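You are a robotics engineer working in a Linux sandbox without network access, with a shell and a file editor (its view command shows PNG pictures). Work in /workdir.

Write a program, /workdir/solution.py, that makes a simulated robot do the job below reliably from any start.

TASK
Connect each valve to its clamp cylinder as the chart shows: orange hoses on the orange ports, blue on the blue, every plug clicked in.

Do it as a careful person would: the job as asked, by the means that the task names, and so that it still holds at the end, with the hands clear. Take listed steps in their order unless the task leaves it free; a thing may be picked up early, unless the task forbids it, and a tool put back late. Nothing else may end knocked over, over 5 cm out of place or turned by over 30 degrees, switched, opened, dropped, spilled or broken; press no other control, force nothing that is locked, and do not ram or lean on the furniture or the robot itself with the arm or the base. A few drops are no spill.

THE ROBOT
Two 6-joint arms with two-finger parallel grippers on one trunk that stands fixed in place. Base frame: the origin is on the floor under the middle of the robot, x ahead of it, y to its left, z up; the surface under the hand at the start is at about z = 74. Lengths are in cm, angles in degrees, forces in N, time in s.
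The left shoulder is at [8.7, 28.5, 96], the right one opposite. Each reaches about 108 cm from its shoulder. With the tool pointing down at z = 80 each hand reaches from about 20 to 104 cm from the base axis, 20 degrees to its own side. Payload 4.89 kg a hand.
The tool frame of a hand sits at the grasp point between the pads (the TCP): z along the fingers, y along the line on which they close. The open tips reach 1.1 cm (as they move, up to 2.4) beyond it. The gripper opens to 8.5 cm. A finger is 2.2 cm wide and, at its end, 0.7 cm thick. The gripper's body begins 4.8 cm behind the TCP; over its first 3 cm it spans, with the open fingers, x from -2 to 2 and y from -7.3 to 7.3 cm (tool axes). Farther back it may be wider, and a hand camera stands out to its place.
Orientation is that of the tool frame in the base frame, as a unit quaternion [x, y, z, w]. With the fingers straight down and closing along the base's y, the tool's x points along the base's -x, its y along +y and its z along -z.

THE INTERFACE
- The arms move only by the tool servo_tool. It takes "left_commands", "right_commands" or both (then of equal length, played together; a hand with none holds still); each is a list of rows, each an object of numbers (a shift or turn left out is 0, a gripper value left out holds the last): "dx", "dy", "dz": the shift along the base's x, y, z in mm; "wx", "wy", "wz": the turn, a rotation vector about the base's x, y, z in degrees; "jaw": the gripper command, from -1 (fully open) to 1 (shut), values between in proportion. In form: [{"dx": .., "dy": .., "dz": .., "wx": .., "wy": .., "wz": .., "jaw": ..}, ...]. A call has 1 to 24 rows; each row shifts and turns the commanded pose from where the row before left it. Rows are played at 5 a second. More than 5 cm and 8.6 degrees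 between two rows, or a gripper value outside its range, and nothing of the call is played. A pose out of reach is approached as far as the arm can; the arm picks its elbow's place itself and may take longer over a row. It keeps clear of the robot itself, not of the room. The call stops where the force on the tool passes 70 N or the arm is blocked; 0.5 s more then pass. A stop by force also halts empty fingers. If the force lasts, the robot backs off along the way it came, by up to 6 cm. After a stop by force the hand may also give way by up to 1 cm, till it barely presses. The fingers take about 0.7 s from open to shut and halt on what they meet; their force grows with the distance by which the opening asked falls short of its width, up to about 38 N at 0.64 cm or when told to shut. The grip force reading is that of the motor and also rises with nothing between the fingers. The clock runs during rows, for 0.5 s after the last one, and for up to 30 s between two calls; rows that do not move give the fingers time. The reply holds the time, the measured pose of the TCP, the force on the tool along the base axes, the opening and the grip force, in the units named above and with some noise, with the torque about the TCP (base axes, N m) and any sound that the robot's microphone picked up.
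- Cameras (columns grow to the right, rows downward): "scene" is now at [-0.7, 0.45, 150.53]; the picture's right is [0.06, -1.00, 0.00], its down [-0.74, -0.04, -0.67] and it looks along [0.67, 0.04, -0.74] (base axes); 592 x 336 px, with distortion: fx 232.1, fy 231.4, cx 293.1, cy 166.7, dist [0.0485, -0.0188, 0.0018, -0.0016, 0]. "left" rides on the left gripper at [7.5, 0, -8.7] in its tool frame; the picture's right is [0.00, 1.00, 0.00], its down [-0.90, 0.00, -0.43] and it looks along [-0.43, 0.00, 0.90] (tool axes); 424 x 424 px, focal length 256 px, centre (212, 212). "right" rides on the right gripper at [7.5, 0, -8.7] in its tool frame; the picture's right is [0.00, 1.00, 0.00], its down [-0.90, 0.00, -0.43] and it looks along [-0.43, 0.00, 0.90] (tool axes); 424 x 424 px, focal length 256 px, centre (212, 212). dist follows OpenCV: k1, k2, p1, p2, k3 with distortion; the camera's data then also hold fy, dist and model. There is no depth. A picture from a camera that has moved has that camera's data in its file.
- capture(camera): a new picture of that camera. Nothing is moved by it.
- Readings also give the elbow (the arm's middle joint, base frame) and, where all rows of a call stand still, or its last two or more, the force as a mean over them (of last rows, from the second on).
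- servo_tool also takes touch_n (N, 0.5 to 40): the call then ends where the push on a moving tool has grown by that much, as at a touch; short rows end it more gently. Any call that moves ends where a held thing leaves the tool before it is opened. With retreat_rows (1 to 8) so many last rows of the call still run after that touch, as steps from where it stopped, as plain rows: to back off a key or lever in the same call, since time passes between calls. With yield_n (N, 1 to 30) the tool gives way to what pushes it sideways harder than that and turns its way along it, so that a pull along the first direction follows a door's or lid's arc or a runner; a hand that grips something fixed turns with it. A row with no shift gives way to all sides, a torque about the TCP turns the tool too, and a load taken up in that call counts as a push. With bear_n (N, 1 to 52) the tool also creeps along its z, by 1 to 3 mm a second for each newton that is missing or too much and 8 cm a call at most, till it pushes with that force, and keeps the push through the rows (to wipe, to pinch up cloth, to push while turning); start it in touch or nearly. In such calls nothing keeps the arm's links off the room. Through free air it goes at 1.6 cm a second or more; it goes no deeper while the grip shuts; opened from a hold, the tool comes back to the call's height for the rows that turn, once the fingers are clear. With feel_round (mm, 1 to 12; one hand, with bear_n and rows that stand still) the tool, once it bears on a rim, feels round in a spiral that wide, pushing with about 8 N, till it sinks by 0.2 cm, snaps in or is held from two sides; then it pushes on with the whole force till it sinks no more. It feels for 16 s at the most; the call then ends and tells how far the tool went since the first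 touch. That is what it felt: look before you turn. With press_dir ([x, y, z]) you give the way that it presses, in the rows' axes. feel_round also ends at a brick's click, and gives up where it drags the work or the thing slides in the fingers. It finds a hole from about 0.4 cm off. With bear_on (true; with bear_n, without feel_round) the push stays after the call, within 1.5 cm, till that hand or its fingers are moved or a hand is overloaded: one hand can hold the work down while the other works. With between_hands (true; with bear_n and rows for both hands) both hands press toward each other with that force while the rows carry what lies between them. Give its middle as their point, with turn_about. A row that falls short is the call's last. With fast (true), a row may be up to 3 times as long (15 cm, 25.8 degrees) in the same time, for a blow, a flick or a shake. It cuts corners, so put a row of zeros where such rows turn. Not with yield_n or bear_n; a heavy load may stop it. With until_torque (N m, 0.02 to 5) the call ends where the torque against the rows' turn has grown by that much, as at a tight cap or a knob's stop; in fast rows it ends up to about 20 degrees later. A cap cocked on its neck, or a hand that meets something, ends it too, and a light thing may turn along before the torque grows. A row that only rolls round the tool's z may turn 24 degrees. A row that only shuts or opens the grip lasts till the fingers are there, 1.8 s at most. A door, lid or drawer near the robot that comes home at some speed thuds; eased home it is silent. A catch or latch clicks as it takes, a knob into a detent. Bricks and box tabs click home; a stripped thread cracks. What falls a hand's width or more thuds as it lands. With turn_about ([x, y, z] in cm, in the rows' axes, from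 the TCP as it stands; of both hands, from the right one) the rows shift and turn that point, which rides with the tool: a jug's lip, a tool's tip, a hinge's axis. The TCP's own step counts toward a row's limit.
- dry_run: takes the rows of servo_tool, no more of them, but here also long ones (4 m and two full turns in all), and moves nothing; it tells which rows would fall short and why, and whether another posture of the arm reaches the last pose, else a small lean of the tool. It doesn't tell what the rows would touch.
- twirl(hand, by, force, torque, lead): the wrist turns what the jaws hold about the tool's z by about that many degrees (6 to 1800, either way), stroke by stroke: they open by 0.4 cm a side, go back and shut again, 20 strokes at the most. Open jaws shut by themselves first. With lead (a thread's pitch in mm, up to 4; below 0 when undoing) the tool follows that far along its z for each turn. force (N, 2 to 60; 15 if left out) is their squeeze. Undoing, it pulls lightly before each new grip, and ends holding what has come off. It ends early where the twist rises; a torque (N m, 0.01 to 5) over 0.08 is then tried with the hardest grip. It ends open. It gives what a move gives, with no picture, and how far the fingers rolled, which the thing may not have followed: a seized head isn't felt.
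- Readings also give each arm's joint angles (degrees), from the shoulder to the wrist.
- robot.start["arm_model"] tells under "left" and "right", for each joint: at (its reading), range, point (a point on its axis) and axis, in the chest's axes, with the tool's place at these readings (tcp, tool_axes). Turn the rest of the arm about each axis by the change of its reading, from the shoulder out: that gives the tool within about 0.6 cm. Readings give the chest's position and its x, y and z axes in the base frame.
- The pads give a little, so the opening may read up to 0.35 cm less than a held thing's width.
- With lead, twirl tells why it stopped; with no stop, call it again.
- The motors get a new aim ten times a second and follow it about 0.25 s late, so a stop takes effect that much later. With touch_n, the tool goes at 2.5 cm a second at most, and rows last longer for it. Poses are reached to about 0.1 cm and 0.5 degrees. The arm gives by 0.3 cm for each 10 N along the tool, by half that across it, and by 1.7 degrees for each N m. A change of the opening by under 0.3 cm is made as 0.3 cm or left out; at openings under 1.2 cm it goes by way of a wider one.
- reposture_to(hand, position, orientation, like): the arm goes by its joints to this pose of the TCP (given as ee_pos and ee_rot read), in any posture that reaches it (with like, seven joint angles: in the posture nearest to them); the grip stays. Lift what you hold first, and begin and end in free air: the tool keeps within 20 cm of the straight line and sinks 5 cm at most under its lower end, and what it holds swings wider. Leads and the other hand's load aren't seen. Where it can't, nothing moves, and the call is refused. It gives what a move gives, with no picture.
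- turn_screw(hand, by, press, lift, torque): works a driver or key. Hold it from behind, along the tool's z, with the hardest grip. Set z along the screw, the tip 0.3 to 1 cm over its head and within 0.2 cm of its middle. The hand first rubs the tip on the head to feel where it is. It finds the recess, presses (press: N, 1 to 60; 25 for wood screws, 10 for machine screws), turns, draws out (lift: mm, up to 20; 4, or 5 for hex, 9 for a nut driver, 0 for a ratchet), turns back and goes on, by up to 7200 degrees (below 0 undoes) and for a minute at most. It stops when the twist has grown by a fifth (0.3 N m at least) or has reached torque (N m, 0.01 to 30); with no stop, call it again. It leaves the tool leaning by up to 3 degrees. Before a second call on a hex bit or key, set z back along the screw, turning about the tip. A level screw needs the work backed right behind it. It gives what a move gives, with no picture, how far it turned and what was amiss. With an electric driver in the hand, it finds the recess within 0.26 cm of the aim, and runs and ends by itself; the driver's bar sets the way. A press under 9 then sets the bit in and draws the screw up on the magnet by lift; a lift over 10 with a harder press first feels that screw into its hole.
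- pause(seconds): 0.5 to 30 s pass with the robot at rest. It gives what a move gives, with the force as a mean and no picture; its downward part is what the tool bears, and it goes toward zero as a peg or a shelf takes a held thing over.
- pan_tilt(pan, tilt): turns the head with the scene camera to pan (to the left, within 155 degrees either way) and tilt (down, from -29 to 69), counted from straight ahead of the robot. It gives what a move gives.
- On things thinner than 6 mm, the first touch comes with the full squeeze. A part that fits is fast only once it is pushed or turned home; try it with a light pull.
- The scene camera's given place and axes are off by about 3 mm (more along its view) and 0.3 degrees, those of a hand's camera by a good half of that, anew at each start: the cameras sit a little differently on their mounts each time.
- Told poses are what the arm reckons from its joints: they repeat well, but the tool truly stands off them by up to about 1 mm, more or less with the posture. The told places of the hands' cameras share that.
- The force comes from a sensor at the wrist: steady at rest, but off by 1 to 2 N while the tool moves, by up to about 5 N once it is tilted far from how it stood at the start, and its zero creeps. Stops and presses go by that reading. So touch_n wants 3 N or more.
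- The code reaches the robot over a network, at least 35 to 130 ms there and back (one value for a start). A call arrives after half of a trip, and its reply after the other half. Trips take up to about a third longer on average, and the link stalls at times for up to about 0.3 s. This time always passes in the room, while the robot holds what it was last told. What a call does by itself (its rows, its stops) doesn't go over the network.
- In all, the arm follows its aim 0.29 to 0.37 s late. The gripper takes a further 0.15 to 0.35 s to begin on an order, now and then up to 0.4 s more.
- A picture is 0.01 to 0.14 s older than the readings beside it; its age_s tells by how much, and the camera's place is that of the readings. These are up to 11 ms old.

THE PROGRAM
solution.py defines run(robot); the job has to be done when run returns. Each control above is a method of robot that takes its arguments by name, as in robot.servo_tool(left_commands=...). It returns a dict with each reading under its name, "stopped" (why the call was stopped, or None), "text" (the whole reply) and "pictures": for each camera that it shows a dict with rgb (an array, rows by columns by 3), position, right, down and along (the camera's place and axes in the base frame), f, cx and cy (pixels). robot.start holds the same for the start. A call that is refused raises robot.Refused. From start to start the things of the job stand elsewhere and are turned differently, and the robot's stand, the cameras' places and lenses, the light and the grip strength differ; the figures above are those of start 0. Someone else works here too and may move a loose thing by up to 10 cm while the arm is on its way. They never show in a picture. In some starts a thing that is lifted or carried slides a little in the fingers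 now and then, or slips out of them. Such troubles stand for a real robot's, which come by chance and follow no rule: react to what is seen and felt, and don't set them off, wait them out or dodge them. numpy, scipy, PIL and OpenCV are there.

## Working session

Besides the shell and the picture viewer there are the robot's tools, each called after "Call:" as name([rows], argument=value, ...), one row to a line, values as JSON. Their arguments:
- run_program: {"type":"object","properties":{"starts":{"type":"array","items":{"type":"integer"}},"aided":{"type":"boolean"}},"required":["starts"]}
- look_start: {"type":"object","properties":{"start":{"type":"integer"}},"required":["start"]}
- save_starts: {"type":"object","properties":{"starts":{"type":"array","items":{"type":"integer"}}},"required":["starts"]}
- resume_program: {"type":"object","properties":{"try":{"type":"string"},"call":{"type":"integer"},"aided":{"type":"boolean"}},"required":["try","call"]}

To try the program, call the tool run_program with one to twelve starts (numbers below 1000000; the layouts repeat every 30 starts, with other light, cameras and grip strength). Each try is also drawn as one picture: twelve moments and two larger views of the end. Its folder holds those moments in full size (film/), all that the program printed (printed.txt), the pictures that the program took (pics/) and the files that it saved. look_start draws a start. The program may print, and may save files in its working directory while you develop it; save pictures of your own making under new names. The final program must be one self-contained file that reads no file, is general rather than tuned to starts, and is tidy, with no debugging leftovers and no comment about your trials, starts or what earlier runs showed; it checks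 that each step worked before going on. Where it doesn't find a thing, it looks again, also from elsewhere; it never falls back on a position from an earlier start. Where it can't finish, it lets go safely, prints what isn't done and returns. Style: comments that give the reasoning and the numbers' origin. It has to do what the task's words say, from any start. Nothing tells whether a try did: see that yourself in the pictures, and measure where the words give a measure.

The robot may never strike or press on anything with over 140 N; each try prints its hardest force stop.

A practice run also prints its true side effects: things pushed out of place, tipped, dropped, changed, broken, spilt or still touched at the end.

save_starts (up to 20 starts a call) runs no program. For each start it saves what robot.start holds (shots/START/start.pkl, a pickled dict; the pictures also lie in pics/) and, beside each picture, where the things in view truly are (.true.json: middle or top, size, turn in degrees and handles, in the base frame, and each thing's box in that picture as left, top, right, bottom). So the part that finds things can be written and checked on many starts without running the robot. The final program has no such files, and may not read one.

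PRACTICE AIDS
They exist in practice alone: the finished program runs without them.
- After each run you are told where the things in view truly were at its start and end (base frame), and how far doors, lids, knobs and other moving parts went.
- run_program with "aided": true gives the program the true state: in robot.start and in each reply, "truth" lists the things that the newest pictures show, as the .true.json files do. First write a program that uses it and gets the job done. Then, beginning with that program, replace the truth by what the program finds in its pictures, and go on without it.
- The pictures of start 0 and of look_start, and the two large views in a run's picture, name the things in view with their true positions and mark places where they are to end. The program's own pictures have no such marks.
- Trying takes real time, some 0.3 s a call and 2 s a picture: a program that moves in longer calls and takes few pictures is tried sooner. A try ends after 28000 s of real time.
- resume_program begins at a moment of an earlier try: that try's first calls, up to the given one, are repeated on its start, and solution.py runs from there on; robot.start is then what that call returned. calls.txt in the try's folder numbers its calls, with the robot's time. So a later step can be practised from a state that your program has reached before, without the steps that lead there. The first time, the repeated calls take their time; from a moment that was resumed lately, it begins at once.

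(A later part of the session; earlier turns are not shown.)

```bash
cd /workdir; ls; wc -l src/*; cat build.sh; cat src/a_geometry.py src/b_arms.py
```

```text
base.py
build.sh
crop.py
e1.py
e2.py
e3.py
e4.py
e5.py
e6.py
e7.py
e8.py
geo.py
k1.py
kin.py
lf
lg
m1.py
mont.py
off.py
old_f_job.py
pics
rigs.npy
runs
shots
show.py
show2.py
solution.py
src
start0
t1.py
t10.py
t11.py
t12.py
t13.py
t14.py
t15.py
t16.py
t17.py
t18.py
t2.py
t3.py
t4.py
t5.py
t6.py
t7.py
t8.py
t9.py
v
x1.py
x2.py
  155 src/a_geometry.py
  169 src/b_arms.py
   99 src/c_view.py
  185 src/d_vision.py
   71 src/e_bench.py
  154 src/f_plan.py
  434 src/g_job.py
   14 src/x_data.py
   87 src/y_debug.py
 1368 total
#!/bin/sh
cd /workdir; cat src/[a-h]_*.py $1 > solution.py
from collections import Counter, namedtuple
from itertools import combinations, permutations, product

import cv2
import numpy as np
from scipy.spatial.transform import Rotation

# ---------------------------------------------------------------- sizes (cm, degrees)
# The sizes of the parts were measured in the hand cameras' pictures.
TABLE = 74.0                     # given by the task
ORANGE, BLUE = 0, 1
COLOUR_NAMES = ("orange", "blue")

# The rig's frame: origin in the middle of the valves' row of ports, at the ports' top;
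# x away from the robot, y to the left. Valves and cylinders count from the left, as
# they do on the chart. Ports 0 to 7 are the valves', 8 to 15 the cylinders';
# even ones are orange, odd ones blue.
PORTS = np.array([(0, y + side, 0) for y in (11.1, 3.7, -3.7, -11.1) for side in (1.8, -1.8)]
                 + [(x, y, 0) for y in (12, 4, -4, -12) for x in (-9.1, -15.7)], float)
PORT_HEIGHT = 5.0                # over the table
RING_OUTER, RING_INNER, RING_THICK = 1.1, 0.63, 0.35
RIG_LOW, RIG_HIGH = np.array([-24.0, -15.5, -5.0]), np.array([5.0, 15.5, 0.0])
# The chart stands behind the valves' row and leans back.
CHART_BEHIND, CHART_LEAN, CHART_HEIGHT, CHART_HALF = 8.5, 28, 30.5, 21.0

# A plug, from its tip: metal nose and collar, coloured sleeve, metal ferrule, hose.
SLEEVE_RADIUS, SLEEVE_HALF = 0.8, 1.0
TIP_AHEAD = 3.2                  # the tip, from the sleeve's middle
SEAT_DEPTH = 1.4                 # the tip of a plug that has clicked in, under the port's top
PLUG_TOP = 3.7                   # and the end of its ferrule, over the port's top

PAD_HALF, PAD_END = 1.1, 2.35    # the pads in the tool frame, when nearly shut
OPEN = 8.52                      # the widest opening

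UP = np.array([0.0, 0.0, 1.0])


class Trouble(Exception):
    """A step has not worked; the job takes stock and goes on from what it finds."""


class Blocked(Trouble):
    """A move has ended short of its goal."""


class NotSeen(Trouble):
    """A plug is not where it was expected."""


# ---------------------------------------------------------------- geometry
def unit(v):
    return v / np.linalg.norm(v, axis=-1, keepdims=True)


def dot(a, b):
    return np.sum(a * b, axis=-1)


def toward(azimuth):
    """The level direction at that angle from the base's x."""
    a = np.radians(azimuth)
    return np.stack([np.cos(a), np.sin(a), np.zeros_like(a)], -1)


def azimuth_of(v):
    return np.degrees(np.arctan2(v[..., 1], v[..., 0]))


def wrap(angle):
    return (angle + 180) % 360 - 180


def angle_between(a, b):
    return np.degrees(np.arccos(np.clip(dot(unit(a), unit(b)), -1, 1)))


def attitude(azimuth, tilt, bank=0.0):
    """Tool axes with the camera's side toward azimuth and the gripper leaning that way by tilt."""
    angles = np.stack(np.broadcast_arrays(azimuth, tilt, bank + 180.0), -1)
    return Rotation.from_euler("ZYX", angles, degrees=True).as_matrix()


def frame(z, x):
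    """Axes with that z, and with x as near to the given one as it can be."""
    z = unit(z)
    x = unit(x - z * dot(x, z))
    return np.column_stack([x, np.cross(z, x), z])


class Pose(namedtuple("Pose", "p R")):
    """A frame's origin and its axes (the columns of R), in the base frame."""

    def place(self, local):
        return self.p + np.asarray(local) @ self.R.T

    def local(self, point):
        return (np.asarray(point) - self.p) @ self.R

    def shifted(self, step):
        return Pose(self.p + step, self.R)

    def backed(self, distance):
        return self.shifted(-distance * self.R[:, 2])

    def at_height(self, z):
        return self.shifted((z - self.p[2]) * UP)


class Plug(namedtuple("Plug", "centre axis")):
    """The middle of a plug's sleeve and the direction of its tip."""

    @property
    def tip(self):
        return self.centre + TIP_AHEAD * self.axis

    def seen_from(self, pose):
        return Plug(pose.local(self.centre), self.axis @ pose.R)

    def carried_by(self, pose):
        return Plug(pose.place(self.centre), pose.R @ self.axis)


def standing(tip):
    return Plug(tip + TIP_AHEAD * UP, -UP)


def grip_for(slant, depth, ahead=0.0):
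    """Where a plug is to lie in the tool frame.

    It is slanted against the fingers, so that its hose passes the gripper's body and the
    hand's camera sees it from the side; a slant below zero has the tip point away from the
    camera. Its axis runs `depth` inside the pads' rear corner. Their front corner is 1.35
    before the sleeve's middle, or by `ahead` more: 1.35 leaves it 0.45 over the port when
    the plug is home.
    """
    s, c = np.sin(np.radians(abs(slant))), np.cos(np.radians(slant))
    axis, across, mirror = np.array([s, 0, c]), np.array([c, 0, -s]), (np.sign(slant), 1, 1)
    along = PAD_HALF * s + PAD_END * c - 1.35 - ahead
    aside = -PAD_HALF * c - PAD_END * s + depth
    return Plug((along * axis + aside * across) * mirror, axis * mirror)


HANGING_GRIP = grip_for(40, 1.25)


def pose_for(grip, plug, side):
    """The tool pose that puts a plug held as `grip` at `plug`, with the gripper toward `side`."""
    R = frame(plug.axis, side) @ frame(grip.axis, -UP).T
    return Pose(plug.centre - R @ grip.centre, R)


def box_distance(points, low, high):
    return np.linalg.norm(np.maximum(np.maximum(low - points, points - high), 0), axis=-1)


# ---------------------------------------------------------------- the arms
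# Spheres (x, y, z, radius; tool frame) round the gripper behind its fingers, as the other
# hand's camera shows it: camera and stalk, cable box, finger linkages, body and wrist.
GRIPPER = np.array([(7.5, 0, -8.7, 2.1), (5, 0, -10.5, 1.3), (-3.8, 0, -8.5, 2.0),
                    (0, 3.6, -4, 2.2), (0, -3.6, -4, 2.2), (0, 0, -8.5, 3.9),
                    (0, 0, -13, 4.0), (0, 0, -18, 4.2)])
# Their radii, and those of the spheres that stand for the wrist's three joints, the elbow and the forearm.
RADII = np.r_[GRIPPER[:, 3], 6, 8.5, 6, 7, 7, 5, 5, 5]
CAMERA = np.array([7.5, 0, -8.7])
CAMERA_TILT = 25.4               # between the camera's view and the fingers


class Hand:
    """One arm: its geometry, its camera's correction, and the plug that it holds."""

    def __init__(self, name, start):
        self.name = name
        self.side = 1 if name == "left" else -1
        self.lens_shift = np.zeros(3)    # the camera's true place from its told one, along its own axes
        self.grip = None         # the held plug, in the tool frame
        self.turn = 0.0          # with that plug tip down: the gripper's lean, from the way the hose bends
        self.sure = False        # whether that grip is good for plugging in
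        model = start["arm_model"][name]
        # Of the seven joints listed, the third is fixed.
        joints = np.delete(np.array(model["point"], float), 2, 0) + start["chest position"]
        normal = unit(np.array(model["axis"][1], float))
        tcp = np.array(model["tcp"]) + start["chest position"]
        roll_axis, bend_axis = (unit(np.array(model["axis"][i], float)) for i in (6, 5))
        centre = joints[4] + bend_axis * dot(joints[5] - joints[4], bend_axis)

        def span(a, b):
            return np.linalg.norm(np.cross(b - a, normal))

        self.shoulder = joints[0]
        self.upper, self.fore = span(joints[1], joints[2]), span(joints[2], joints[3])
        self.knuckle = span(joints[3], centre)
        self.offset = dot(centre - joints[0], normal)
        self.length = abs(dot(tcp - centre, roll_axis))

    def posture(self, p, R):
        """For many tool poses: the arm's heading, how far (degrees) its joints stay from their
        limits and from singular postures, and the centres of the spheres round its links."""
        centre = p - self.length * R[:, :, 2]
        arm = centre - self.shoulder
        level = np.maximum(np.hypot(arm[:, 0], arm[:, 1]), abs(self.offset))
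        heading = azimuth_of(arm) - np.degrees(np.arcsin(self.offset / level))
        ahead, normal = toward(heading), toward(heading + 90)
        knuckle = unit(np.cross(R[:, :, 2], normal))
        wrist = centre - self.knuckle * knuckle
        fore_end = wrist - self.offset * normal
        reach = np.linalg.norm(fore_end - self.shoulder, axis=1)
        line = unit(fore_end - self.shoulder)
        along = (self.upper ** 2 - self.fore ** 2 + reach ** 2) / (2 * reach)
        out = np.sqrt(np.maximum(self.upper ** 2 - along ** 2, 0))
        elbow = self.shoulder + along[:, None] * line + out[:, None] * np.cross(line, normal)
        fold = np.degrees(np.arccos(np.clip(
            (reach ** 2 - self.upper ** 2 - self.fore ** 2) / (2 * self.upper * self.fore), -1, 1)))
        bend = angle_between(R[:, :, 2], normal)
        roll = angle_between(R[:, :, 0], -knuckle)
        slack = np.min([fold - 15, 155 - fold, bend - 20, 160 - bend, 170 - roll,
                        dot(line, ahead) * 90], axis=0)
        links = [centre, wrist, fore_end, elbow, elbow + self.offset * normal]
        links += [fore_end + (elbow - fore_end) * k / 4 for k in (1, 2, 3)]
        return heading, slack, np.concatenate([p[:, None] + GRIPPER[:, :3] @ R.transpose(0, 2, 1), np.stack(links, 1)], 1)

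    def angles(self, pose):
        """Azimuth, tilt and bank. The roll joint ends where the camera's side points along the
        arm, so the azimuth is counted from there: between two such, the wrist never winds up."""
        azimuth, tilt, bank = Rotation.from_matrix(pose.R).as_euler("ZYX", degrees=True)
        heading = self.posture(pose.p[None], pose.R[None])[0][0]
        return np.array([heading + (azimuth - heading) % 360, tilt, wrap(bank - 180)])

    def path(self, a, b, shares):
        """Positions and axes at those shares of the way from pose a to pose b."""
        first, last, s = self.angles(a), self.angles(b), np.asarray(shares)[:, None]
        return a.p + s * (b.p - a.p), attitude(*(first + s * (last - first)).T)

    def sweep(self, *poses, samples=8):
        """The joints' least slack and the links' spheres on the way through those poses."""
        legs = [self.path(a, b, np.linspace(0, 1, samples)) for a, b in zip(poses, poses[1:])]
        p, R = map(np.concatenate, zip(*legs)) if legs else (poses[0].p[None], poses[0].R[None])
        _, slack, centres = self.posture(p, R)
        return slack.min(), centres


def camera_pose(position, azimuth, tilt):
    """The tool pose that puts its camera at that position."""
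    R = attitude(azimuth, tilt)
    return Pose(np.asarray(position) - R @ CAMERA, R)


def jaw_command(gap):
    return float(1 - 2 * gap / OPEN)


class Driver:
    """Plays moves on the robot and keeps its latest readings."""

    def __init__(self, robot):
        self.robot = robot
        self.now = robot.start
        self.sounds = []
        self.left, self.right = self.hands = [Hand(name, robot.start) for name in ("left", "right")]

    def other(self, hand):
        return self.right if hand is self.left else self.left

    def reading(self, hand, name):
        return np.array(self.now[f"{hand.name}_{name}"], float)

    def pose(self, hand):
        return Pose(self.reading(hand, "ee_pos"), Rotation.from_quat(self.reading(hand, "ee_rot")).as_matrix())

    def holds(self, hand):
        return abs(self.reading(hand, "finger_gap") - 2 * SLEEVE_RADIUS) < 0.3

    def held(self, hand):
        return hand.grip.carried_by(self.pose(hand))

    def note(self, reply):
        self.now = reply
        if reply.get("heard"):
            self.sounds.append(str(reply["heard"]))

    def play(self, rows, **options):
        """One call with {hand: rows}; tells why it stopped, if it did."""
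        self.note(self.robot.servo_tool(**{f"{hand.name}_commands": r for hand, r in rows.items()}, **options))
        for hand in self.hands:
            if hand.grip is not None and not self.holds(hand):
                hand.grip = None
                raise Trouble(f"the plug slipped out of the {hand.name} hand")
        return self.now["stopped"]

    def move(self, goals, step=4.8, jaw=None, **options):
        """Brings {hand: pose} there together, at up to `step` cm a row. Each call starts and ends
        gently, so that a hanging hose swings little; that puts its top speed at 1.5 times the mean."""
        starts = {hand: self.pose(hand) for hand in goals}
        rows_needed = 1.5 * max(max(np.linalg.norm(goal.p - starts[hand].p) / step,
                                    np.linalg.norm(hand.angles(goal) - hand.angles(starts[hand])) / 8.0)
                                for hand, goal in goals.items())
        calls = max(1, int(np.ceil(rows_needed / 24)))
        t = np.linspace(0, 1, max(2, int(np.ceil(rows_needed / calls))) + 1)
        for call in range(calls):
            rows, ends = {}, {}
            for hand, goal in goals.items():
                p, R = hand.path(starts[hand], goal, (call + t * t * (3 - 2 * t)) / calls)
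                turns = Rotation.from_matrix(R[1:] @ R[:-1].transpose(0, 2, 1)).as_rotvec(degrees=True)
                rows[hand] = [dict(zip(("dx", "dy", "dz", "wx", "wy", "wz"), map(float, row)))
                              for row in np.c_[10 * np.diff(p, axis=0), turns]]
                if jaw is not None:
                    rows[hand][0]["jaw"] = jaw_command(jaw)
                ends[hand] = p[-1]
            stopped = self.play(rows, **options)
            short = max(np.linalg.norm(self.pose(hand).p - end) for hand, end in ends.items())
            if stopped or short > 1.0:
                raise Blocked(f"a move ended early: {stopped or 'out of reach'}")

    def open_to(self, hands, gap):
        self.play({hand: [{"jaw": jaw_command(gap)}] for hand in hands})

    def picture(self, camera):
        return View(self.robot.capture(camera=camera)["pictures"][camera])

    def look(self, hand):
        view = self.picture(hand.name)
        view.position += hand.lens_shift @ view.axes
        return view
```

```bash
cd /workdir; cat src/c_view.py src/d_vision.py
```

```text
# ---------------------------------------------------------------- pictures
COLOURED = 0.2                   # the least that a colour map shows on a part of that colour


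class View:
    """A picture with its camera, and for each colour a map of how strongly it shows."""

    def __init__(self, picture):
        self.position = np.array(picture["position"], float)
        self.axes = np.array([picture[k] for k in ("right", "down", "along")], float)
        self.focal = np.array([picture["f"], picture.get("fy", picture["f"])])
        self.middle = np.array([picture["cx"], picture["cy"]]) - 0.5     # from corners to pixel centres
        self.dist = picture.get("dist")
        self.rgb = np.asarray(picture["rgb"], np.float32)
        red, _, blue = np.moveaxis(self.rgb, 2, 0)
        # Red less blue, as a share of the brightness: about 0.5 on the orange parts, -0.4 on the
        # blue ones and under 0.15 on bench and metal. The 40 keeps the grain of dark parts out,
        # and the cap at 380 keeps highlights from washing the colour out.
        warmth = (red - blue) / (np.minimum(self.rgb.sum(2), 380) + 40)
        self.colour = (warmth, -warmth)
        # The plain difference blends evenly across a blurred edge, so edges are placed by that.
        self.contrast = (red - blue, blue - red)

    def project(self, points):
        c = (np.asarray(points) - self.position) @ self.axes.T
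        x, y = np.moveaxis(c[..., :2] / np.maximum(c[..., 2:], 1e-3), -1, 0)
        if self.dist is not None:
            k1, k2, p1, p2, k3 = self.dist
            r2 = np.minimum(x * x + y * y, 3.0)       # the lens model holds only within the picture
            gain = 1 + r2 * (k1 + r2 * (k2 + r2 * k3))
            x, y = (x * gain + 2 * p1 * x * y + p2 * (r2 + 2 * x * x),
                    y * gain + p1 * (r2 + 2 * y * y) + 2 * p2 * x * y)
        return np.stack([x, y], -1) * self.focal + self.middle

    def rays(self, pixels):
        """Directions through pixels of a hand's camera, which has no distortion."""
        xy = (np.asarray(pixels, float) - self.middle) / self.focal
        return unit(np.concatenate([xy, np.ones_like(xy[..., :1])], -1) @ self.axes)

    def sample(self, image, pixels, outside=0.0):
        flat = np.clip(pixels, -1e4, 1e4).astype(np.float32).reshape(-1, pixels.shape[-2], 2)
        values = cv2.remap(image, flat, None, cv2.INTER_LINEAR, borderValue=outside)
        return values.reshape(pixels.shape[:-1] + image.shape[2:])

    def shade(self, colour, points):
        return self.sample(self.colour[colour], self.project(points))

    def edges(self, colour, pixels, normals, reach):
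        """How far along each normal, within reach, the colour ends; and where it clearly does."""
        steps = np.arange(-reach - 1.5, reach + 1.6, 0.5)
        level = self.sample(self.contrast[colour], pixels[:, None] + steps[:, None] * normals[:, None])
        drop = level[:, :-4] - level[:, 4:]
        rows, peak = np.arange(len(drop)), 1 + drop[:, 1:-1].argmax(1)
        before, top, after = (drop[rows, peak + k] for k in (-1, 0, 1))
        shift = steps[peak + 2] + 0.25 * (after - before) / np.maximum(2 * top - before - after, 1e-3)
        inside, outside = (self.sample(self.colour[colour], pixels + (shift + k)[:, None] * normals, 1.0)
                           for k in (-2, 2.5))
        return shift, (top >= np.maximum(before, after)) & (inside > COLOURED) & (outside < inside - 0.12)


def finger_skew(view):
    """How far to the right (cm) of a hand camera's middle the fingers' plane of symmetry shows.
    Their tips are 12.5 cm from the lens and fill rows 245 to 300."""
    band = cv2.GaussianBlur(np.log(view.rgb[245:300].sum(2) + 30), (0, 0), 1.0)
    slope = np.tanh(cv2.Sobel(band, cv2.CV_32F, 1, 0) / 1.5)
    shifts = np.arange(-16, 17)
    match = np.array([-(slope * np.roll(slope[:, ::-1], shift, 1))[:, 60:-60].sum() for shift in shifts])
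    best = 1 + match[1:-1].argmax()
    before, top, after = match[best - 1:best + 2]
    return (shifts[best] + np.clip(0.5 * (after - before) / (2 * top - before - after), -1, 1)) / 2 * 12.5 / view.focal[0]


def grid(low, high, z, pitch):
    """Points on a level plane; the first index runs along x."""
    x, y = (np.arange(a, b, pitch) for a, b in zip(low, high))
    return np.stack(np.broadcast_arrays(x[:, None], y[None, :], z), -1)


def rig_pose(x, y, z, yaw):
    return Pose(np.array([x, y, z]), Rotation.from_euler("z", yaw, degrees=True).as_matrix())


def spot_rig(view):
    """The rig's rough pose, by laying the pattern of its 16 rings over the bench; or None."""
    pitch = 0.25
    plane = grid((25, -60), (120, 60), TABLE + PORT_HEIGHT, pitch)
    warmth = view.shade(ORANGE, plane)
    spots = cv2.GaussianBlur(warmth, (0, 0), 0.6 / pitch) - cv2.GaussianBlur(warmth, (0, 0), 1.8 / pitch)
    spots = np.tanh(spots / 0.15)                     # no single ring may outweigh the others
    best = (0.35, None)                               # a full match scores 0.55 to 0.75
    for yaw in range(-30, 31):
        cells = np.round(rig_pose(0, 0, 0, yaw).place(PORTS)[:, :2] / pitch).astype(int)
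        score = sum((-1) ** k * np.roll(spots, tuple(-cell), (0, 1)) for k, cell in enumerate(cells)) / 16
        at = np.unravel_index(score.argmax(), score.shape)
        if score[at] > best[0]:
            best = (score[at], rig_pose(*plane[at], yaw))
    return best[1]


def chart_points(rig, across, up):
    lean = np.radians(CHART_LEAN)
    return rig.place(np.stack(np.broadcast_arrays(
        CHART_BEHIND + up * np.sin(lean), across, up * np.cos(lean) - PORT_HEIGHT), -1))


def read_chart(view, rig):
    """For each valve the cylinder that the chart's lines lead to, and how far to the left of the
    rig's middle the chart stands; None if that isn't plain."""
    pitch = 0.125
    flat = grid((0, -35), (32, 35), 0, pitch)
    warmth = view.shade(ORANGE, chart_points(rig, flat[..., 1], flat[..., 0]))
    spots = cv2.GaussianBlur(warmth, (0, 0), 0.35 / pitch) - cv2.GaussianBlur(warmth, (0, 0), 1.2 / pitch)
    # Two rows of four boxes, each with an orange dot and, to its right, a blue one.
    layout = {(row, box, colour): np.round(np.array([-9.65 * row, -8.95 * box - 2.85 * colour]) / pitch).astype(int)
              for row, box, colour in product(range(2), range(4), range(2))}
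    # The chart may be turned a little, so each dot is allowed 0.6 cm of play.
    near = [cv2.dilate(sign * spots, np.ones((11, 11))) + sign * spots for sign in (1, -1)]
    score = sum(np.roll(np.tanh(near[key[2]] / 0.3), tuple(-cell), (0, 1)) for key, cell in layout.items())
    corner = np.array(np.unravel_index(score.argmax(), score.shape))
    window = np.array(list(product(range(-7, 8), repeat=2)))
    dots = {}
    for key, cell in layout.items():
        cells = (corner + cell + window) % spots.shape
        dots[key] = cells[np.argmax((-1) ** key[2] * spots[tuple(cells.T)])]
    # A line drops 1.6 cm from a valve's dot, runs straight across, and drops 1.6 cm to the cylinder's.
    stub = np.array([1.6 / pitch, 0])
    thin = warmth - cv2.medianBlur(((warmth + 1) * 127).astype(np.uint8), 21) / 127 + 1
    drawn = np.zeros((4, 4))
    for valve, cylinder, colour in product(range(4), range(4), range(2)):
        line = np.linspace(dots[0, valve, colour] - stub, dots[1, cylinder, colour] + stub, 60)
        ink = cv2.dilate((-1) ** colour * thin, np.ones((3, 3)))
        drawn[valve, cylinder] += np.mean(ink[tuple(np.round(line).astype(int).T % np.array(ink.shape)[:, None])] > 0.05) / 2
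    links = max(permutations(range(4)), key=lambda order: drawn[range(4), order].sum())
    middle = np.mean([flat[tuple(cell)][1] for cell in dots.values()])
    return (links, middle) if drawn[range(4), links].min() > 0.7 else None


Fit = namedtuple("Fit", "values spread seen")


def fit_outlines(outline, views, spread, reaches, play=0.1):
    """Fits a model to the colour edges in some views.

    outline(values, view) gives for points on the model's outline their colours, places,
    tangents and outward directions. The values start at zero and are held there by `spread`.
    Each view may also be shifted by about `play` pixels, and its edges may lie a little outward
    or inward, as shading and blur make them. Returns the values, their remaining spread, and
    for each view which of the points were seen where the model puts them.
    """
    count = len(spread)
    spread = np.r_[spread, np.tile([play, play, 0.3], len(views))]
    x = np.zeros(len(spread))

    def misses(x):
        out = []
        for view, extra, (targets, normals, _) in zip(views, x[count:].reshape(-1, 3), found):
            pixels = view.project(outline(x[:count], view)[1]) + extra[:2]
            out.append(dot(pixels - targets, normals) + extra[2])
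        return out

    for reach in reaches:
        found = []
        for view, extra in zip(views, x[count:].reshape(-1, 3)):
            colours, points, tangents, outward = outline(x[:count], view)
            pixels = view.project(points)
            normals = unit(view.project(points + 0.01 * tangents) - pixels)[:, ::-1] * (1, -1)
            normals *= np.sign(dot(view.project(points + 0.01 * outward) - pixels, normals))[:, None]
            pixels += extra[:2]
            shift, clear = np.zeros(len(points)), np.zeros(len(points), bool)
            for colour in np.unique(colours):
                its = colours == colour
                shift[its], clear[its] = view.edges(colour, pixels[its], normals[its], reach)
            found.append((pixels + np.where(clear, shift, 0)[:, None] * normals, normals, clear))
        clear = np.concatenate([f[2] for f in found])
        # Gauss-Newton; edges far from the model, which belong to other things, count less and less.
        for scale in reach * np.array([1, 0.5, 0.3, 0.2]):
            miss = np.concatenate(misses(x))
            slopes = np.array([np.concatenate(misses(x + step)) - miss for step in np.diag(spread * 1e-3)]).T * 1e3
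            weight = clear / (1 + (miss / scale) ** 2) ** 2 / 0.4 ** 2       # an edge is good to 0.4 pixels
            normal = slopes.T @ (weight[:, None] * slopes) + np.eye(len(x))
            x -= spread * np.linalg.solve(normal, slopes.T @ (weight * miss) + x / spread)
    seen = [f[2] & (np.abs(miss) < 1.0) for f, miss in zip(found, misses(x))]
    return Fit(x[:count], (spread * np.sqrt(np.diag(np.linalg.inv(normal))))[:count], seen)


def fit_rig(view, rig, shift, turn, reaches):
    """The rig's pose, from its rings, if it is within about `shift` and `turn` of the given one;
    and the share of each ring's outline that was seen."""
    outward = toward(np.arange(0, 360, 15.0) + 7.5)
    tangents = np.cross(UP, outward)
    # The outer edge of a ring is its foot on the near side and its top on the far side.
    near = dot(outward, unit(view.position - rig.place(PORTS))[:, None]) > 0

    def moved(values):
        return rig_pose(*(rig.p + values[:3]), azimuth_of(rig.R[:, 0]) + values[3])

    def outline(values, _):
        centres = moved(values).place(PORTS)[:, None]
        points = np.concatenate([centres + RING_OUTER * outward - RING_THICK * near[..., None] * UP,
                                 centres + RING_INNER * outward], 1)
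        return (np.repeat(np.arange(16) % 2, points.shape[1]), points.reshape(-1, 3),
                np.tile(tangents, (32, 1)), np.tile(np.r_[outward, -outward], (16, 1)))

    # A hand camera's axes are off by about 0.15 degrees, which is 0.7 pixels.
    fit = fit_outlines(outline, [view], [shift, shift, min(shift, 0.3), turn], reaches, play=0.7)
    return moved(fit.values), fit.seen[0].reshape(16, -1).mean(1)


def sleeve_outline(plug, colour, view):
    """The sleeve's two sides and the rim where it meets the collar. Its rear end is left out:
    that face is now lit and now in shadow, so its edge can't be relied on."""
    side = unit(np.cross(plug.axis, plug.centre - view.position))
    facing = np.cross(plug.axis, side)
    lengthwise = np.linspace(-0.82, 0.82, 12)[:, None] * plug.axis
    s, c = (f(np.radians(np.linspace(-55, 55, 12)))[:, None] for f in (np.sin, np.cos))
    points = np.r_[lengthwise + SLEEVE_RADIUS * side, lengthwise - SLEEVE_RADIUS * side,
                   SLEEVE_HALF * plug.axis + SLEEVE_RADIUS * (s * side + c * facing)]
    tangents = np.r_[np.tile(plug.axis, (24, 1)), c * side - s * facing]
    return np.full(36, colour), plug.centre + points, tangents, np.repeat([side, -side, plug.axis], 12, 0)


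def fit_plug(views, colour, guess, shift, turn, reaches=(6, 3, 2)):
    """A plug's pose from its sleeve's outline in some views; None unless each of them shows it.
    `shift` (along the base's axes) and `turn` (sideways, and up or down) tell how good the guess is."""
    axes = frame(guess.axis, np.cross(guess.axis, UP) + 1e-6)

    def moved(values):
        return Plug(guess.centre + values[:3], unit(axes @ np.r_[values[3:], 1]))

    fit = fit_outlines(lambda values, view: sleeve_outline(moved(values), colour, view), views,
                       np.r_[np.broadcast_to(shift, 3), np.radians(np.broadcast_to(turn, 2))], reaches)
    return moved(fit.values) if min(seen.reshape(3, -1).mean(1).min() for seen in fit.seen) > 0.45 else None


# What a plug looks like, as (along its axis, across it): coloured on the sleeve and, behind the
# ferrule, on the hose; not so on collar and nose, on the ferrule, and beside them all.
PLUG_PATTERN = (
    (1, list(product((-0.6, 0, 0.6), (-0.55, 0, 0.55)))),
    (1, [(-2.3, 0), (-2.6, 0), (-2.9, 0)]),
    (-1, [(1.6, -0.5), (1.6, 0), (1.6, 0.5), (2.3, 0), (2.9, 0)]),
    (-1, list(product((-0.6, 0, 0.6), (-1.15, 1.15))) + list(product((-2.2, -2.8), (-0.8, 0.8)))))


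def spot_plugs(view, colour, point, normal, axes):
    """Plugs of a colour whose sleeves lie about in that plane and point along one of `axes`."""
    def reach(rays):
        return dot(point - view.position, normal) / np.minimum(dot(rays, normal), -1e-3)

    rays = view.rays(np.stack(np.meshgrid(*map(np.arange, view.rgb.shape[1::-1])), -1))
    # Only a sleeve is so thick that a point in it is 0.5 cm from every edge; a hose's radius is 0.3.
    thick = cv2.distanceTransform((view.colour[colour] > COLOURED).astype(np.uint8), cv2.DIST_L2, 5)
    thick *= reach(rays) * dot(rays, view.axes[2]) / view.focal[0]
    cores = ((thick > 0.5) & (reach(rays) < 60)).astype(np.uint8)
    plugs = []
    for middle in cv2.connectedComponentsWithStats(cores)[3][1:]:
        ray = view.rays(middle)
        centre = view.position + ray * reach(ray)
        sides = unit(np.cross(axes, ray))
        marks = []
        for sign, spots in PLUG_PATTERN:
            along, across = np.array(spots).T[..., None]
            shade = view.shade(colour, centre + along * axes[:, None] + across * sides[:, None])
            marks.append(np.mean(1 / (1 + np.exp(-sign * (shade - COLOURED) / 0.04)), 1))
        score = np.prod(marks, 0)
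        if score.max() > 0.3:
            plugs.append(Plug(centre, axes[score.argmax()]))
    return plugs


def plug_near(view, colour, guess, within):
    """The plug that a view shows about where it is guessed to lie or hang; or None."""
    if guess.axis[2] > -0.7:
        normal, shift, turn = UP, (0.5, 0.5, 0.1), (8, 3)
    else:
        normal, shift, turn = unit(view.position - guess.centre), 0.7, 8
    turns = Rotation.from_rotvec(np.arange(-40, 41, 4)[:, None] * normal, degrees=True)
    spotted = spot_plugs(view, colour, guess.centre, normal, turns.apply(guess.axis))
    for plug in sorted(spotted, key=lambda plug: np.linalg.norm(plug.centre - guess.centre)):
        plug = fit_plug([view], colour, plug, shift, turn)
        if plug is not None and np.linalg.norm(plug.centre - guess.centre) < within:
            return plug
    return None
```

```bash
cd /workdir; cat src/e_bench.py src/f_plan.py
```

```text
# ---------------------------------------------------------------- hoses on the bench
# A plug on the bench. side: +1 if its hose bends off to the plug's right, else -1.
# whole: its hose shows unbroken up to the other plug, so nothing lies on it.
# crosses: its hose touches one of the other colour. clutter: points on the things round it.
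Loose = namedtuple("Loose", "plug colour side whole crosses clutter")
Grasp = namedtuple("Grasp", "cost grip opening sure")


def plug_surface(plug):
    """Points on the upper half of a lying plug: ferrule, sleeve and collar, nose."""
    along = np.arange(-2, TIP_AHEAD + 0.1, 0.2)
    radius = np.select([along < -SLEEVE_HALF, along < 2], [0.45, SLEEVE_RADIUS], 0.3)
    turns = np.radians(np.arange(0, 181, 20))[:, None]
    ring = np.cos(turns) * unit(np.cross(plug.axis, UP)) + np.sin(turns) * UP
    return (plug.centre + along[:, None, None] * plug.axis + radius[:, None, None] * ring).reshape(-1, 3)


def survey_bench(view):
    """The plugs that lie in a view from above."""
    masks = [(shade > COLOURED).astype(np.uint8) for shade in view.colour]
    labels = [cv2.connectedComponents(mask)[1] for mask in masks]

    def on_bench(mask):
        rays = view.rays(np.argwhere(mask)[:, ::-1])
        return view.position + rays * (TABLE + 0.7 - view.position[2]) / rays[:, 2:]

    found, hoses = [], masks[0] | masks[1]
    for colour in (ORANGE, BLUE):
        for guess in spot_plugs(view, colour, (TABLE + SLEEVE_RADIUS) * UP, UP, toward(np.arange(0, 360, 5.0))):
            plug = fit_plug([view], colour, guess, (0.3, 0.3, 0.1), (6, 3), (3, 2))
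            if plug is not None:
                stub = view.project(plug.centre - np.linspace(2.2, 3.2, 6)[:, None] * plug.axis)
                found.append((plug, colour, int(view.sample(labels[colour].astype(np.float32), stub.round()).max())))
                outline = cv2.convexHull(view.project(plug_surface(plug)).round().astype(np.int32))
                cv2.fillPoly(hoses, [outline], 0)
                cv2.polylines(hoses, [outline], True, 0, 5)
    # Next to its plug, or across another, a hose's top is 1.1 over the bench.
    hose_tops = on_bench(hoses) + 0.4 * UP
    loose = []
    for plug, colour, label in found:
        hose = (labels[colour] == label) & (label > 0)
        others = [other for other in found if other[0] is not plug]
        # The bend tells the side; the other plug doesn't, as the legs may lie crossed.
        course = on_bench(hose) - plug.centre
        behind = -dot(course, plug.axis)
        bend = course[behind > 0.7 * behind.max(initial=0)]
        clutter = np.vstack([hose_tops] + [plug_surface(other[0]) for other in others])
        loose.append(Loose(plug, colour, 1 if dot(bend, np.cross(plug.axis, UP)).sum() > 0 else -1,
                           label > 0 and any(other[1:] == (colour, label) for other in others),
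                           bool((cv2.dilate(hose.astype(np.uint8), np.ones((7, 7))) & masks[1 - colour]).any()),
                           clutter[np.linalg.norm(clutter - plug.centre, axis=1) < 6]))
    return loose


def grasps(item):
    """Ways to grip a lying plug. A flat grip along the plug will also do for plugging it in. A steep
    one needs less room and suits a plug that points any way, but has to be changed afterwards."""
    for slant, ahead in ((36, 0), (42, 0), (70, 0), (70, 1), (-70, 0), (-70, 1)):
        # A plug's axis is 0.8 over the bench and the pads' corner 0.1.
        grip = grip_for(slant, SLEEVE_RADIUS - 0.1, ahead)
        x, y, z = pose_for(grip, item.plug, UP).local(item.clutter).T
        # The play on each side of a finger that comes down between the plug and the nearest thing.
        # A finger is 0.7 thick at its pad's end and twice that from 1 cm farther back.
        pad, back = ((np.abs(y[(np.abs(x) < PAD_HALF + 0.2) & (z < end + 0.2)]).min(initial=5) - SLEEVE_RADIUS - thick) / 2
                     for thick, end in ((0.7, PAD_END), (1.4, PAD_END - 1)))
        opening = 2 * (SLEEVE_RADIUS + np.clip(back, 0.25, 0.8))
        sure = 0 < slant < 45
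        cramp = (max(0.45 - pad, 0) / 0.2) ** 2 + 2 * np.clip(1 - back / 0.3, 0, 1)
        yield Grasp(cramp + abs(slant - 36) / 100 + ahead + 3 * (not sure), grip, opening, sure)


# ---------------------------------------------------------------- room to move, and the order of the hoses
ARCH_TOP = TABLE + 25            # no hose between two ports stands higher
MARGIN = 1.0                     # kept round the spheres that stand for the arm
# The ways in which a hand may lean over a port, as azimuths from the rig's x.
LEANS = {"left": np.arange(45, 196, 15), "right": np.arange(165, 316, 15)}
# Spheres round the fingers and the plug between them (tool frame).
FINGERS = np.array([(0, 1.3, 1, 1.3), (0, -1.3, 1, 1.3), (0, 1.8, -1.5, 1.6), (0, -1.8, -1.5, 1.6)])

RUNS = (0, 4, 8)                 # how far from the port it may come down, to pass under an arch
SPAN = 26                        # the widest that the plugs are drawn apart; the hose is 35 long

End = namedtuple("End", "port lean run")     # where a hand puts its end of a hose, and how


def upright(grip, tip, lean):
    """The tool pose that holds a plug tip down at that point."""
    return pose_for(grip, standing(tip), toward(lean))


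def arch(a, b):
    """Points on a hose between two ports: half an ellipse, 35 cm long, from the plugs' tops."""
    t = np.linspace(0, np.pi, 36)[:, None]
    height = np.sqrt(max(2 * (35 / np.pi) ** 2 - dot(a - b, a - b) / 4, 0))
    return (a + b) / 2 + np.cos(t) * (a - b) / 2 + (PLUG_TOP + height * np.sin(t)) * UP


class Room:
    """What stands on the bench, and whether the arms keep clear of it and of each other."""

    def __init__(self, rig):
        self.rig = rig
        self.yaw = azimuth_of(rig.R[:, 0])
        self.chart = (-30, 30)   # its extent along the rig's y; until it is read, all that it may be
        self.seated = set()      # ports whose plug has clicked in

    def port(self, index):
        return self.rig.place(PORTS[index])

    def at(self, x, y, z):
        """The point at x and y of the rig's frame and at the base's height z."""
        return self.rig.place((x, y, z - self.rig.p[2]))

    def way_in(self, end):
        """A plug's tip on its way: over the arches, where it turns in, over the port, and home."""
        port = self.port(end.port)
        entry = port + end.run * toward(self.yaw + end.lean) + (2.5 + 0.5 * end.run) * UP
        return [np.r_[entry[:2], ARCH_TOP], entry, port + 2.5 * UP, port - SEAT_DEPTH * UP]

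    def clearance(self, centres, arches):
        """How far spheres stay from bench, rig and chart, and if asked from the hoses on the rig."""
        local = self.rig.local(centres)
        lean = Rotation.from_euler("y", CHART_LEAN, degrees=True).as_matrix()
        gaps = [centres[..., 2] - TABLE, box_distance(local, RIG_LOW, RIG_HIGH),
                box_distance((local - (CHART_BEHIND, 0, -PORT_HEIGHT)) @ lean,
                             (0, self.chart[0], 0), (10, self.chart[1], CHART_HEIGHT))]
        if arches and self.seated:
            gaps.append(self.from_arches(centres, list(self.seated)))
        return (np.min(gaps, 0) - RADII).min()

    def from_arches(self, points, ports):
        ends = PORTS[ports]
        return box_distance(self.rig.local(points), ends.min(0), np.r_[ends.max(0)[:2], ARCH_TOP - self.rig.p[2]])

    def clear_of_arches(self, pose, margin=MARGIN):
        """Whether a gripper keeps that far from the space over all the ports."""
        parts = np.r_[FINGERS, GRIPPER]
        return (self.from_arches(pose.place(parts[:, :3]), list(range(16))) - parts[:, 3]).min() > margin

    def can_go(self, routes, arches=True):
        """Whether {hand: poses} can be gone through; two routes are gone in step."""
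        spheres = []
        for hand, poses in routes.items():
            slack, centres = hand.sweep(*poses)
            if slack < 0 or self.clearance(centres, arches) < MARGIN:
                return False
            spheres.append(centres)
        return len(spheres) < 2 or gap_between(*spheres) > MARGIN


def gap_between(first, second):
    """The least gap between two arms' spheres, moment by moment."""
    distances = np.linalg.norm(first[..., :, None, :] - second[..., None, :, :], axis=-1)
    return (distances - RADII[:, None] - RADII).min((-3, -2, -1))


class Order:
    """Which hose goes on next, by which hand at which end, and coming from where.

    A gripper that comes down on a hose already there may bend it for good or trap it over the port,
    so the order is the one that keeps the grippers clearest of them, within the arms' easy reach.
    With 256 sets of finished hoses, the least cost still to come is simply worked out for every set.
    """

    def __init__(self, room, hands, links):
        self.hands = hands
        # A hose is named by its valve's port.
        self.ports = [(k, 8 + 2 * links[k // 2] + k % 2) for k in range(8)]
        arches = np.array([arch(*map(room.port, ports)) for ports in self.ports])
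        self.ends, self.strain, self.overlap, spheres, entries = {}, {}, {}, {}, {}
        for key in product(hands, range(16)):
            hand, port = key
            self.ends[key] = [End(port, lean, run) for lean, run in product(LEANS[hand.name], RUNS)]
            self.strain[key], self.overlap[key], spheres[key] = map(np.array, zip(*(
                self.rate(room, hand, end, arches) for end in self.ends[key])))
            entries[key] = np.array([room.way_in(end)[0] for end in self.ends[key]])
        self.crowding = {}
        for ports in self.ports + [ports[::-1] for ports in self.ports]:
            first, second = zip(hands, ports)
            gaps = np.array([gap_between(a, spheres[second]) for a in spheres[first]])
            span = np.linalg.norm(entries[first][:, None] - entries[second], axis=-1)
            self.crowding[ports] = np.where((gaps < MARGIN) | (span > SPAN), np.inf, np.maximum(5 - gaps, 0) ** 2 / 4)
        self.to_come = {frozenset(range(8)): 0.0}
        for count in range(7, -1, -1):
            for done in map(frozenset, combinations(range(8), count)):
                self.to_come[done] = self.choices(done)[0][0]

    @staticmethod
    def rate(room, hand, end, arches):
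        """The cost of a way onto a port in itself, and for each hose that may be there by then."""
        poses = [upright(HANGING_GRIP, tip, room.yaw + end.lean) for tip in room.way_in(end)]
        slack, centres = hand.sweep(*poses, poses[-1].backed(24), samples=3)
        fits = slack > 0 and room.clearance(centres, False) > MARGIN
        strain = (max(25 - slack, 0) / 12) ** 2 + ((wrap(end.lean - 180) * hand.side + 45) / 90) ** 2 + end.run / 20
        places = np.concatenate([np.linspace(a.p, b.p, 6) for a, b in zip(poses, poses[1:])])
        to_go = np.cumsum(np.linalg.norm(np.diff(places[::-1], axis=0, prepend=places[-1:]), axis=1))[::-1]
        parts = np.r_[FINGERS, GRIPPER]
        gaps = np.linalg.norm(arches[:, :, None, None] - places[:, None] - parts[:, :3] @ poses[0].R.T, axis=-1) - parts[:, 3]
        # An arch's top may stand 2.5 cm off its plane. The earlier it is met, the farther it is
        # pushed; and it gives way less readily near its plugs.
        height = (arches[..., 2] - arches[:, :1, 2])[..., None] / 12
        met = np.clip((1 + 1.5 * height - gaps.min(-1)) / 4, 0, 1) ** 2
        overlap = (met * (1 + to_go / 8) * (1 + 4 * np.exp(-3 * height))).max(2).sum(1) / 2
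        return strain if fits else np.inf, overlap, centres

    def choices(self, done, tried=None):
        """(cost, hose, {hand: End}) for each hose still to do and both ways round, the best first.
        Ways like those that were `tried` in vain cost more."""
        choices = []
        for hose in set(range(8)) - done:
            for ports in (self.ports[hose], self.ports[hose][::-1]):
                keys = list(zip(self.hands, ports))
                first, second = (self.strain[key] + self.overlap[key][:, list(done)].sum(1) for key in keys)
                for hand, failed in tried or ():
                    for key, costs in zip(keys, (first, second)):
                        if key == (hand, failed.port):
                            costs += [3 * max(1 - abs(end.lean - failed.lean) / 40, 0) * (1 + (end.run == failed.run))
                                      for end in self.ends[key]]
                cost = first[:, None] + second + self.crowding[ports]
                picks = np.unravel_index(cost.argmin(), cost.shape)
                choices.append((cost.min() + self.to_come[done | {hose}], hose,
                                {key[0]: self.ends[key][k] for key, k in zip(keys, picks)}))
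        return sorted(choices, key=lambda choice: choice[0])
```

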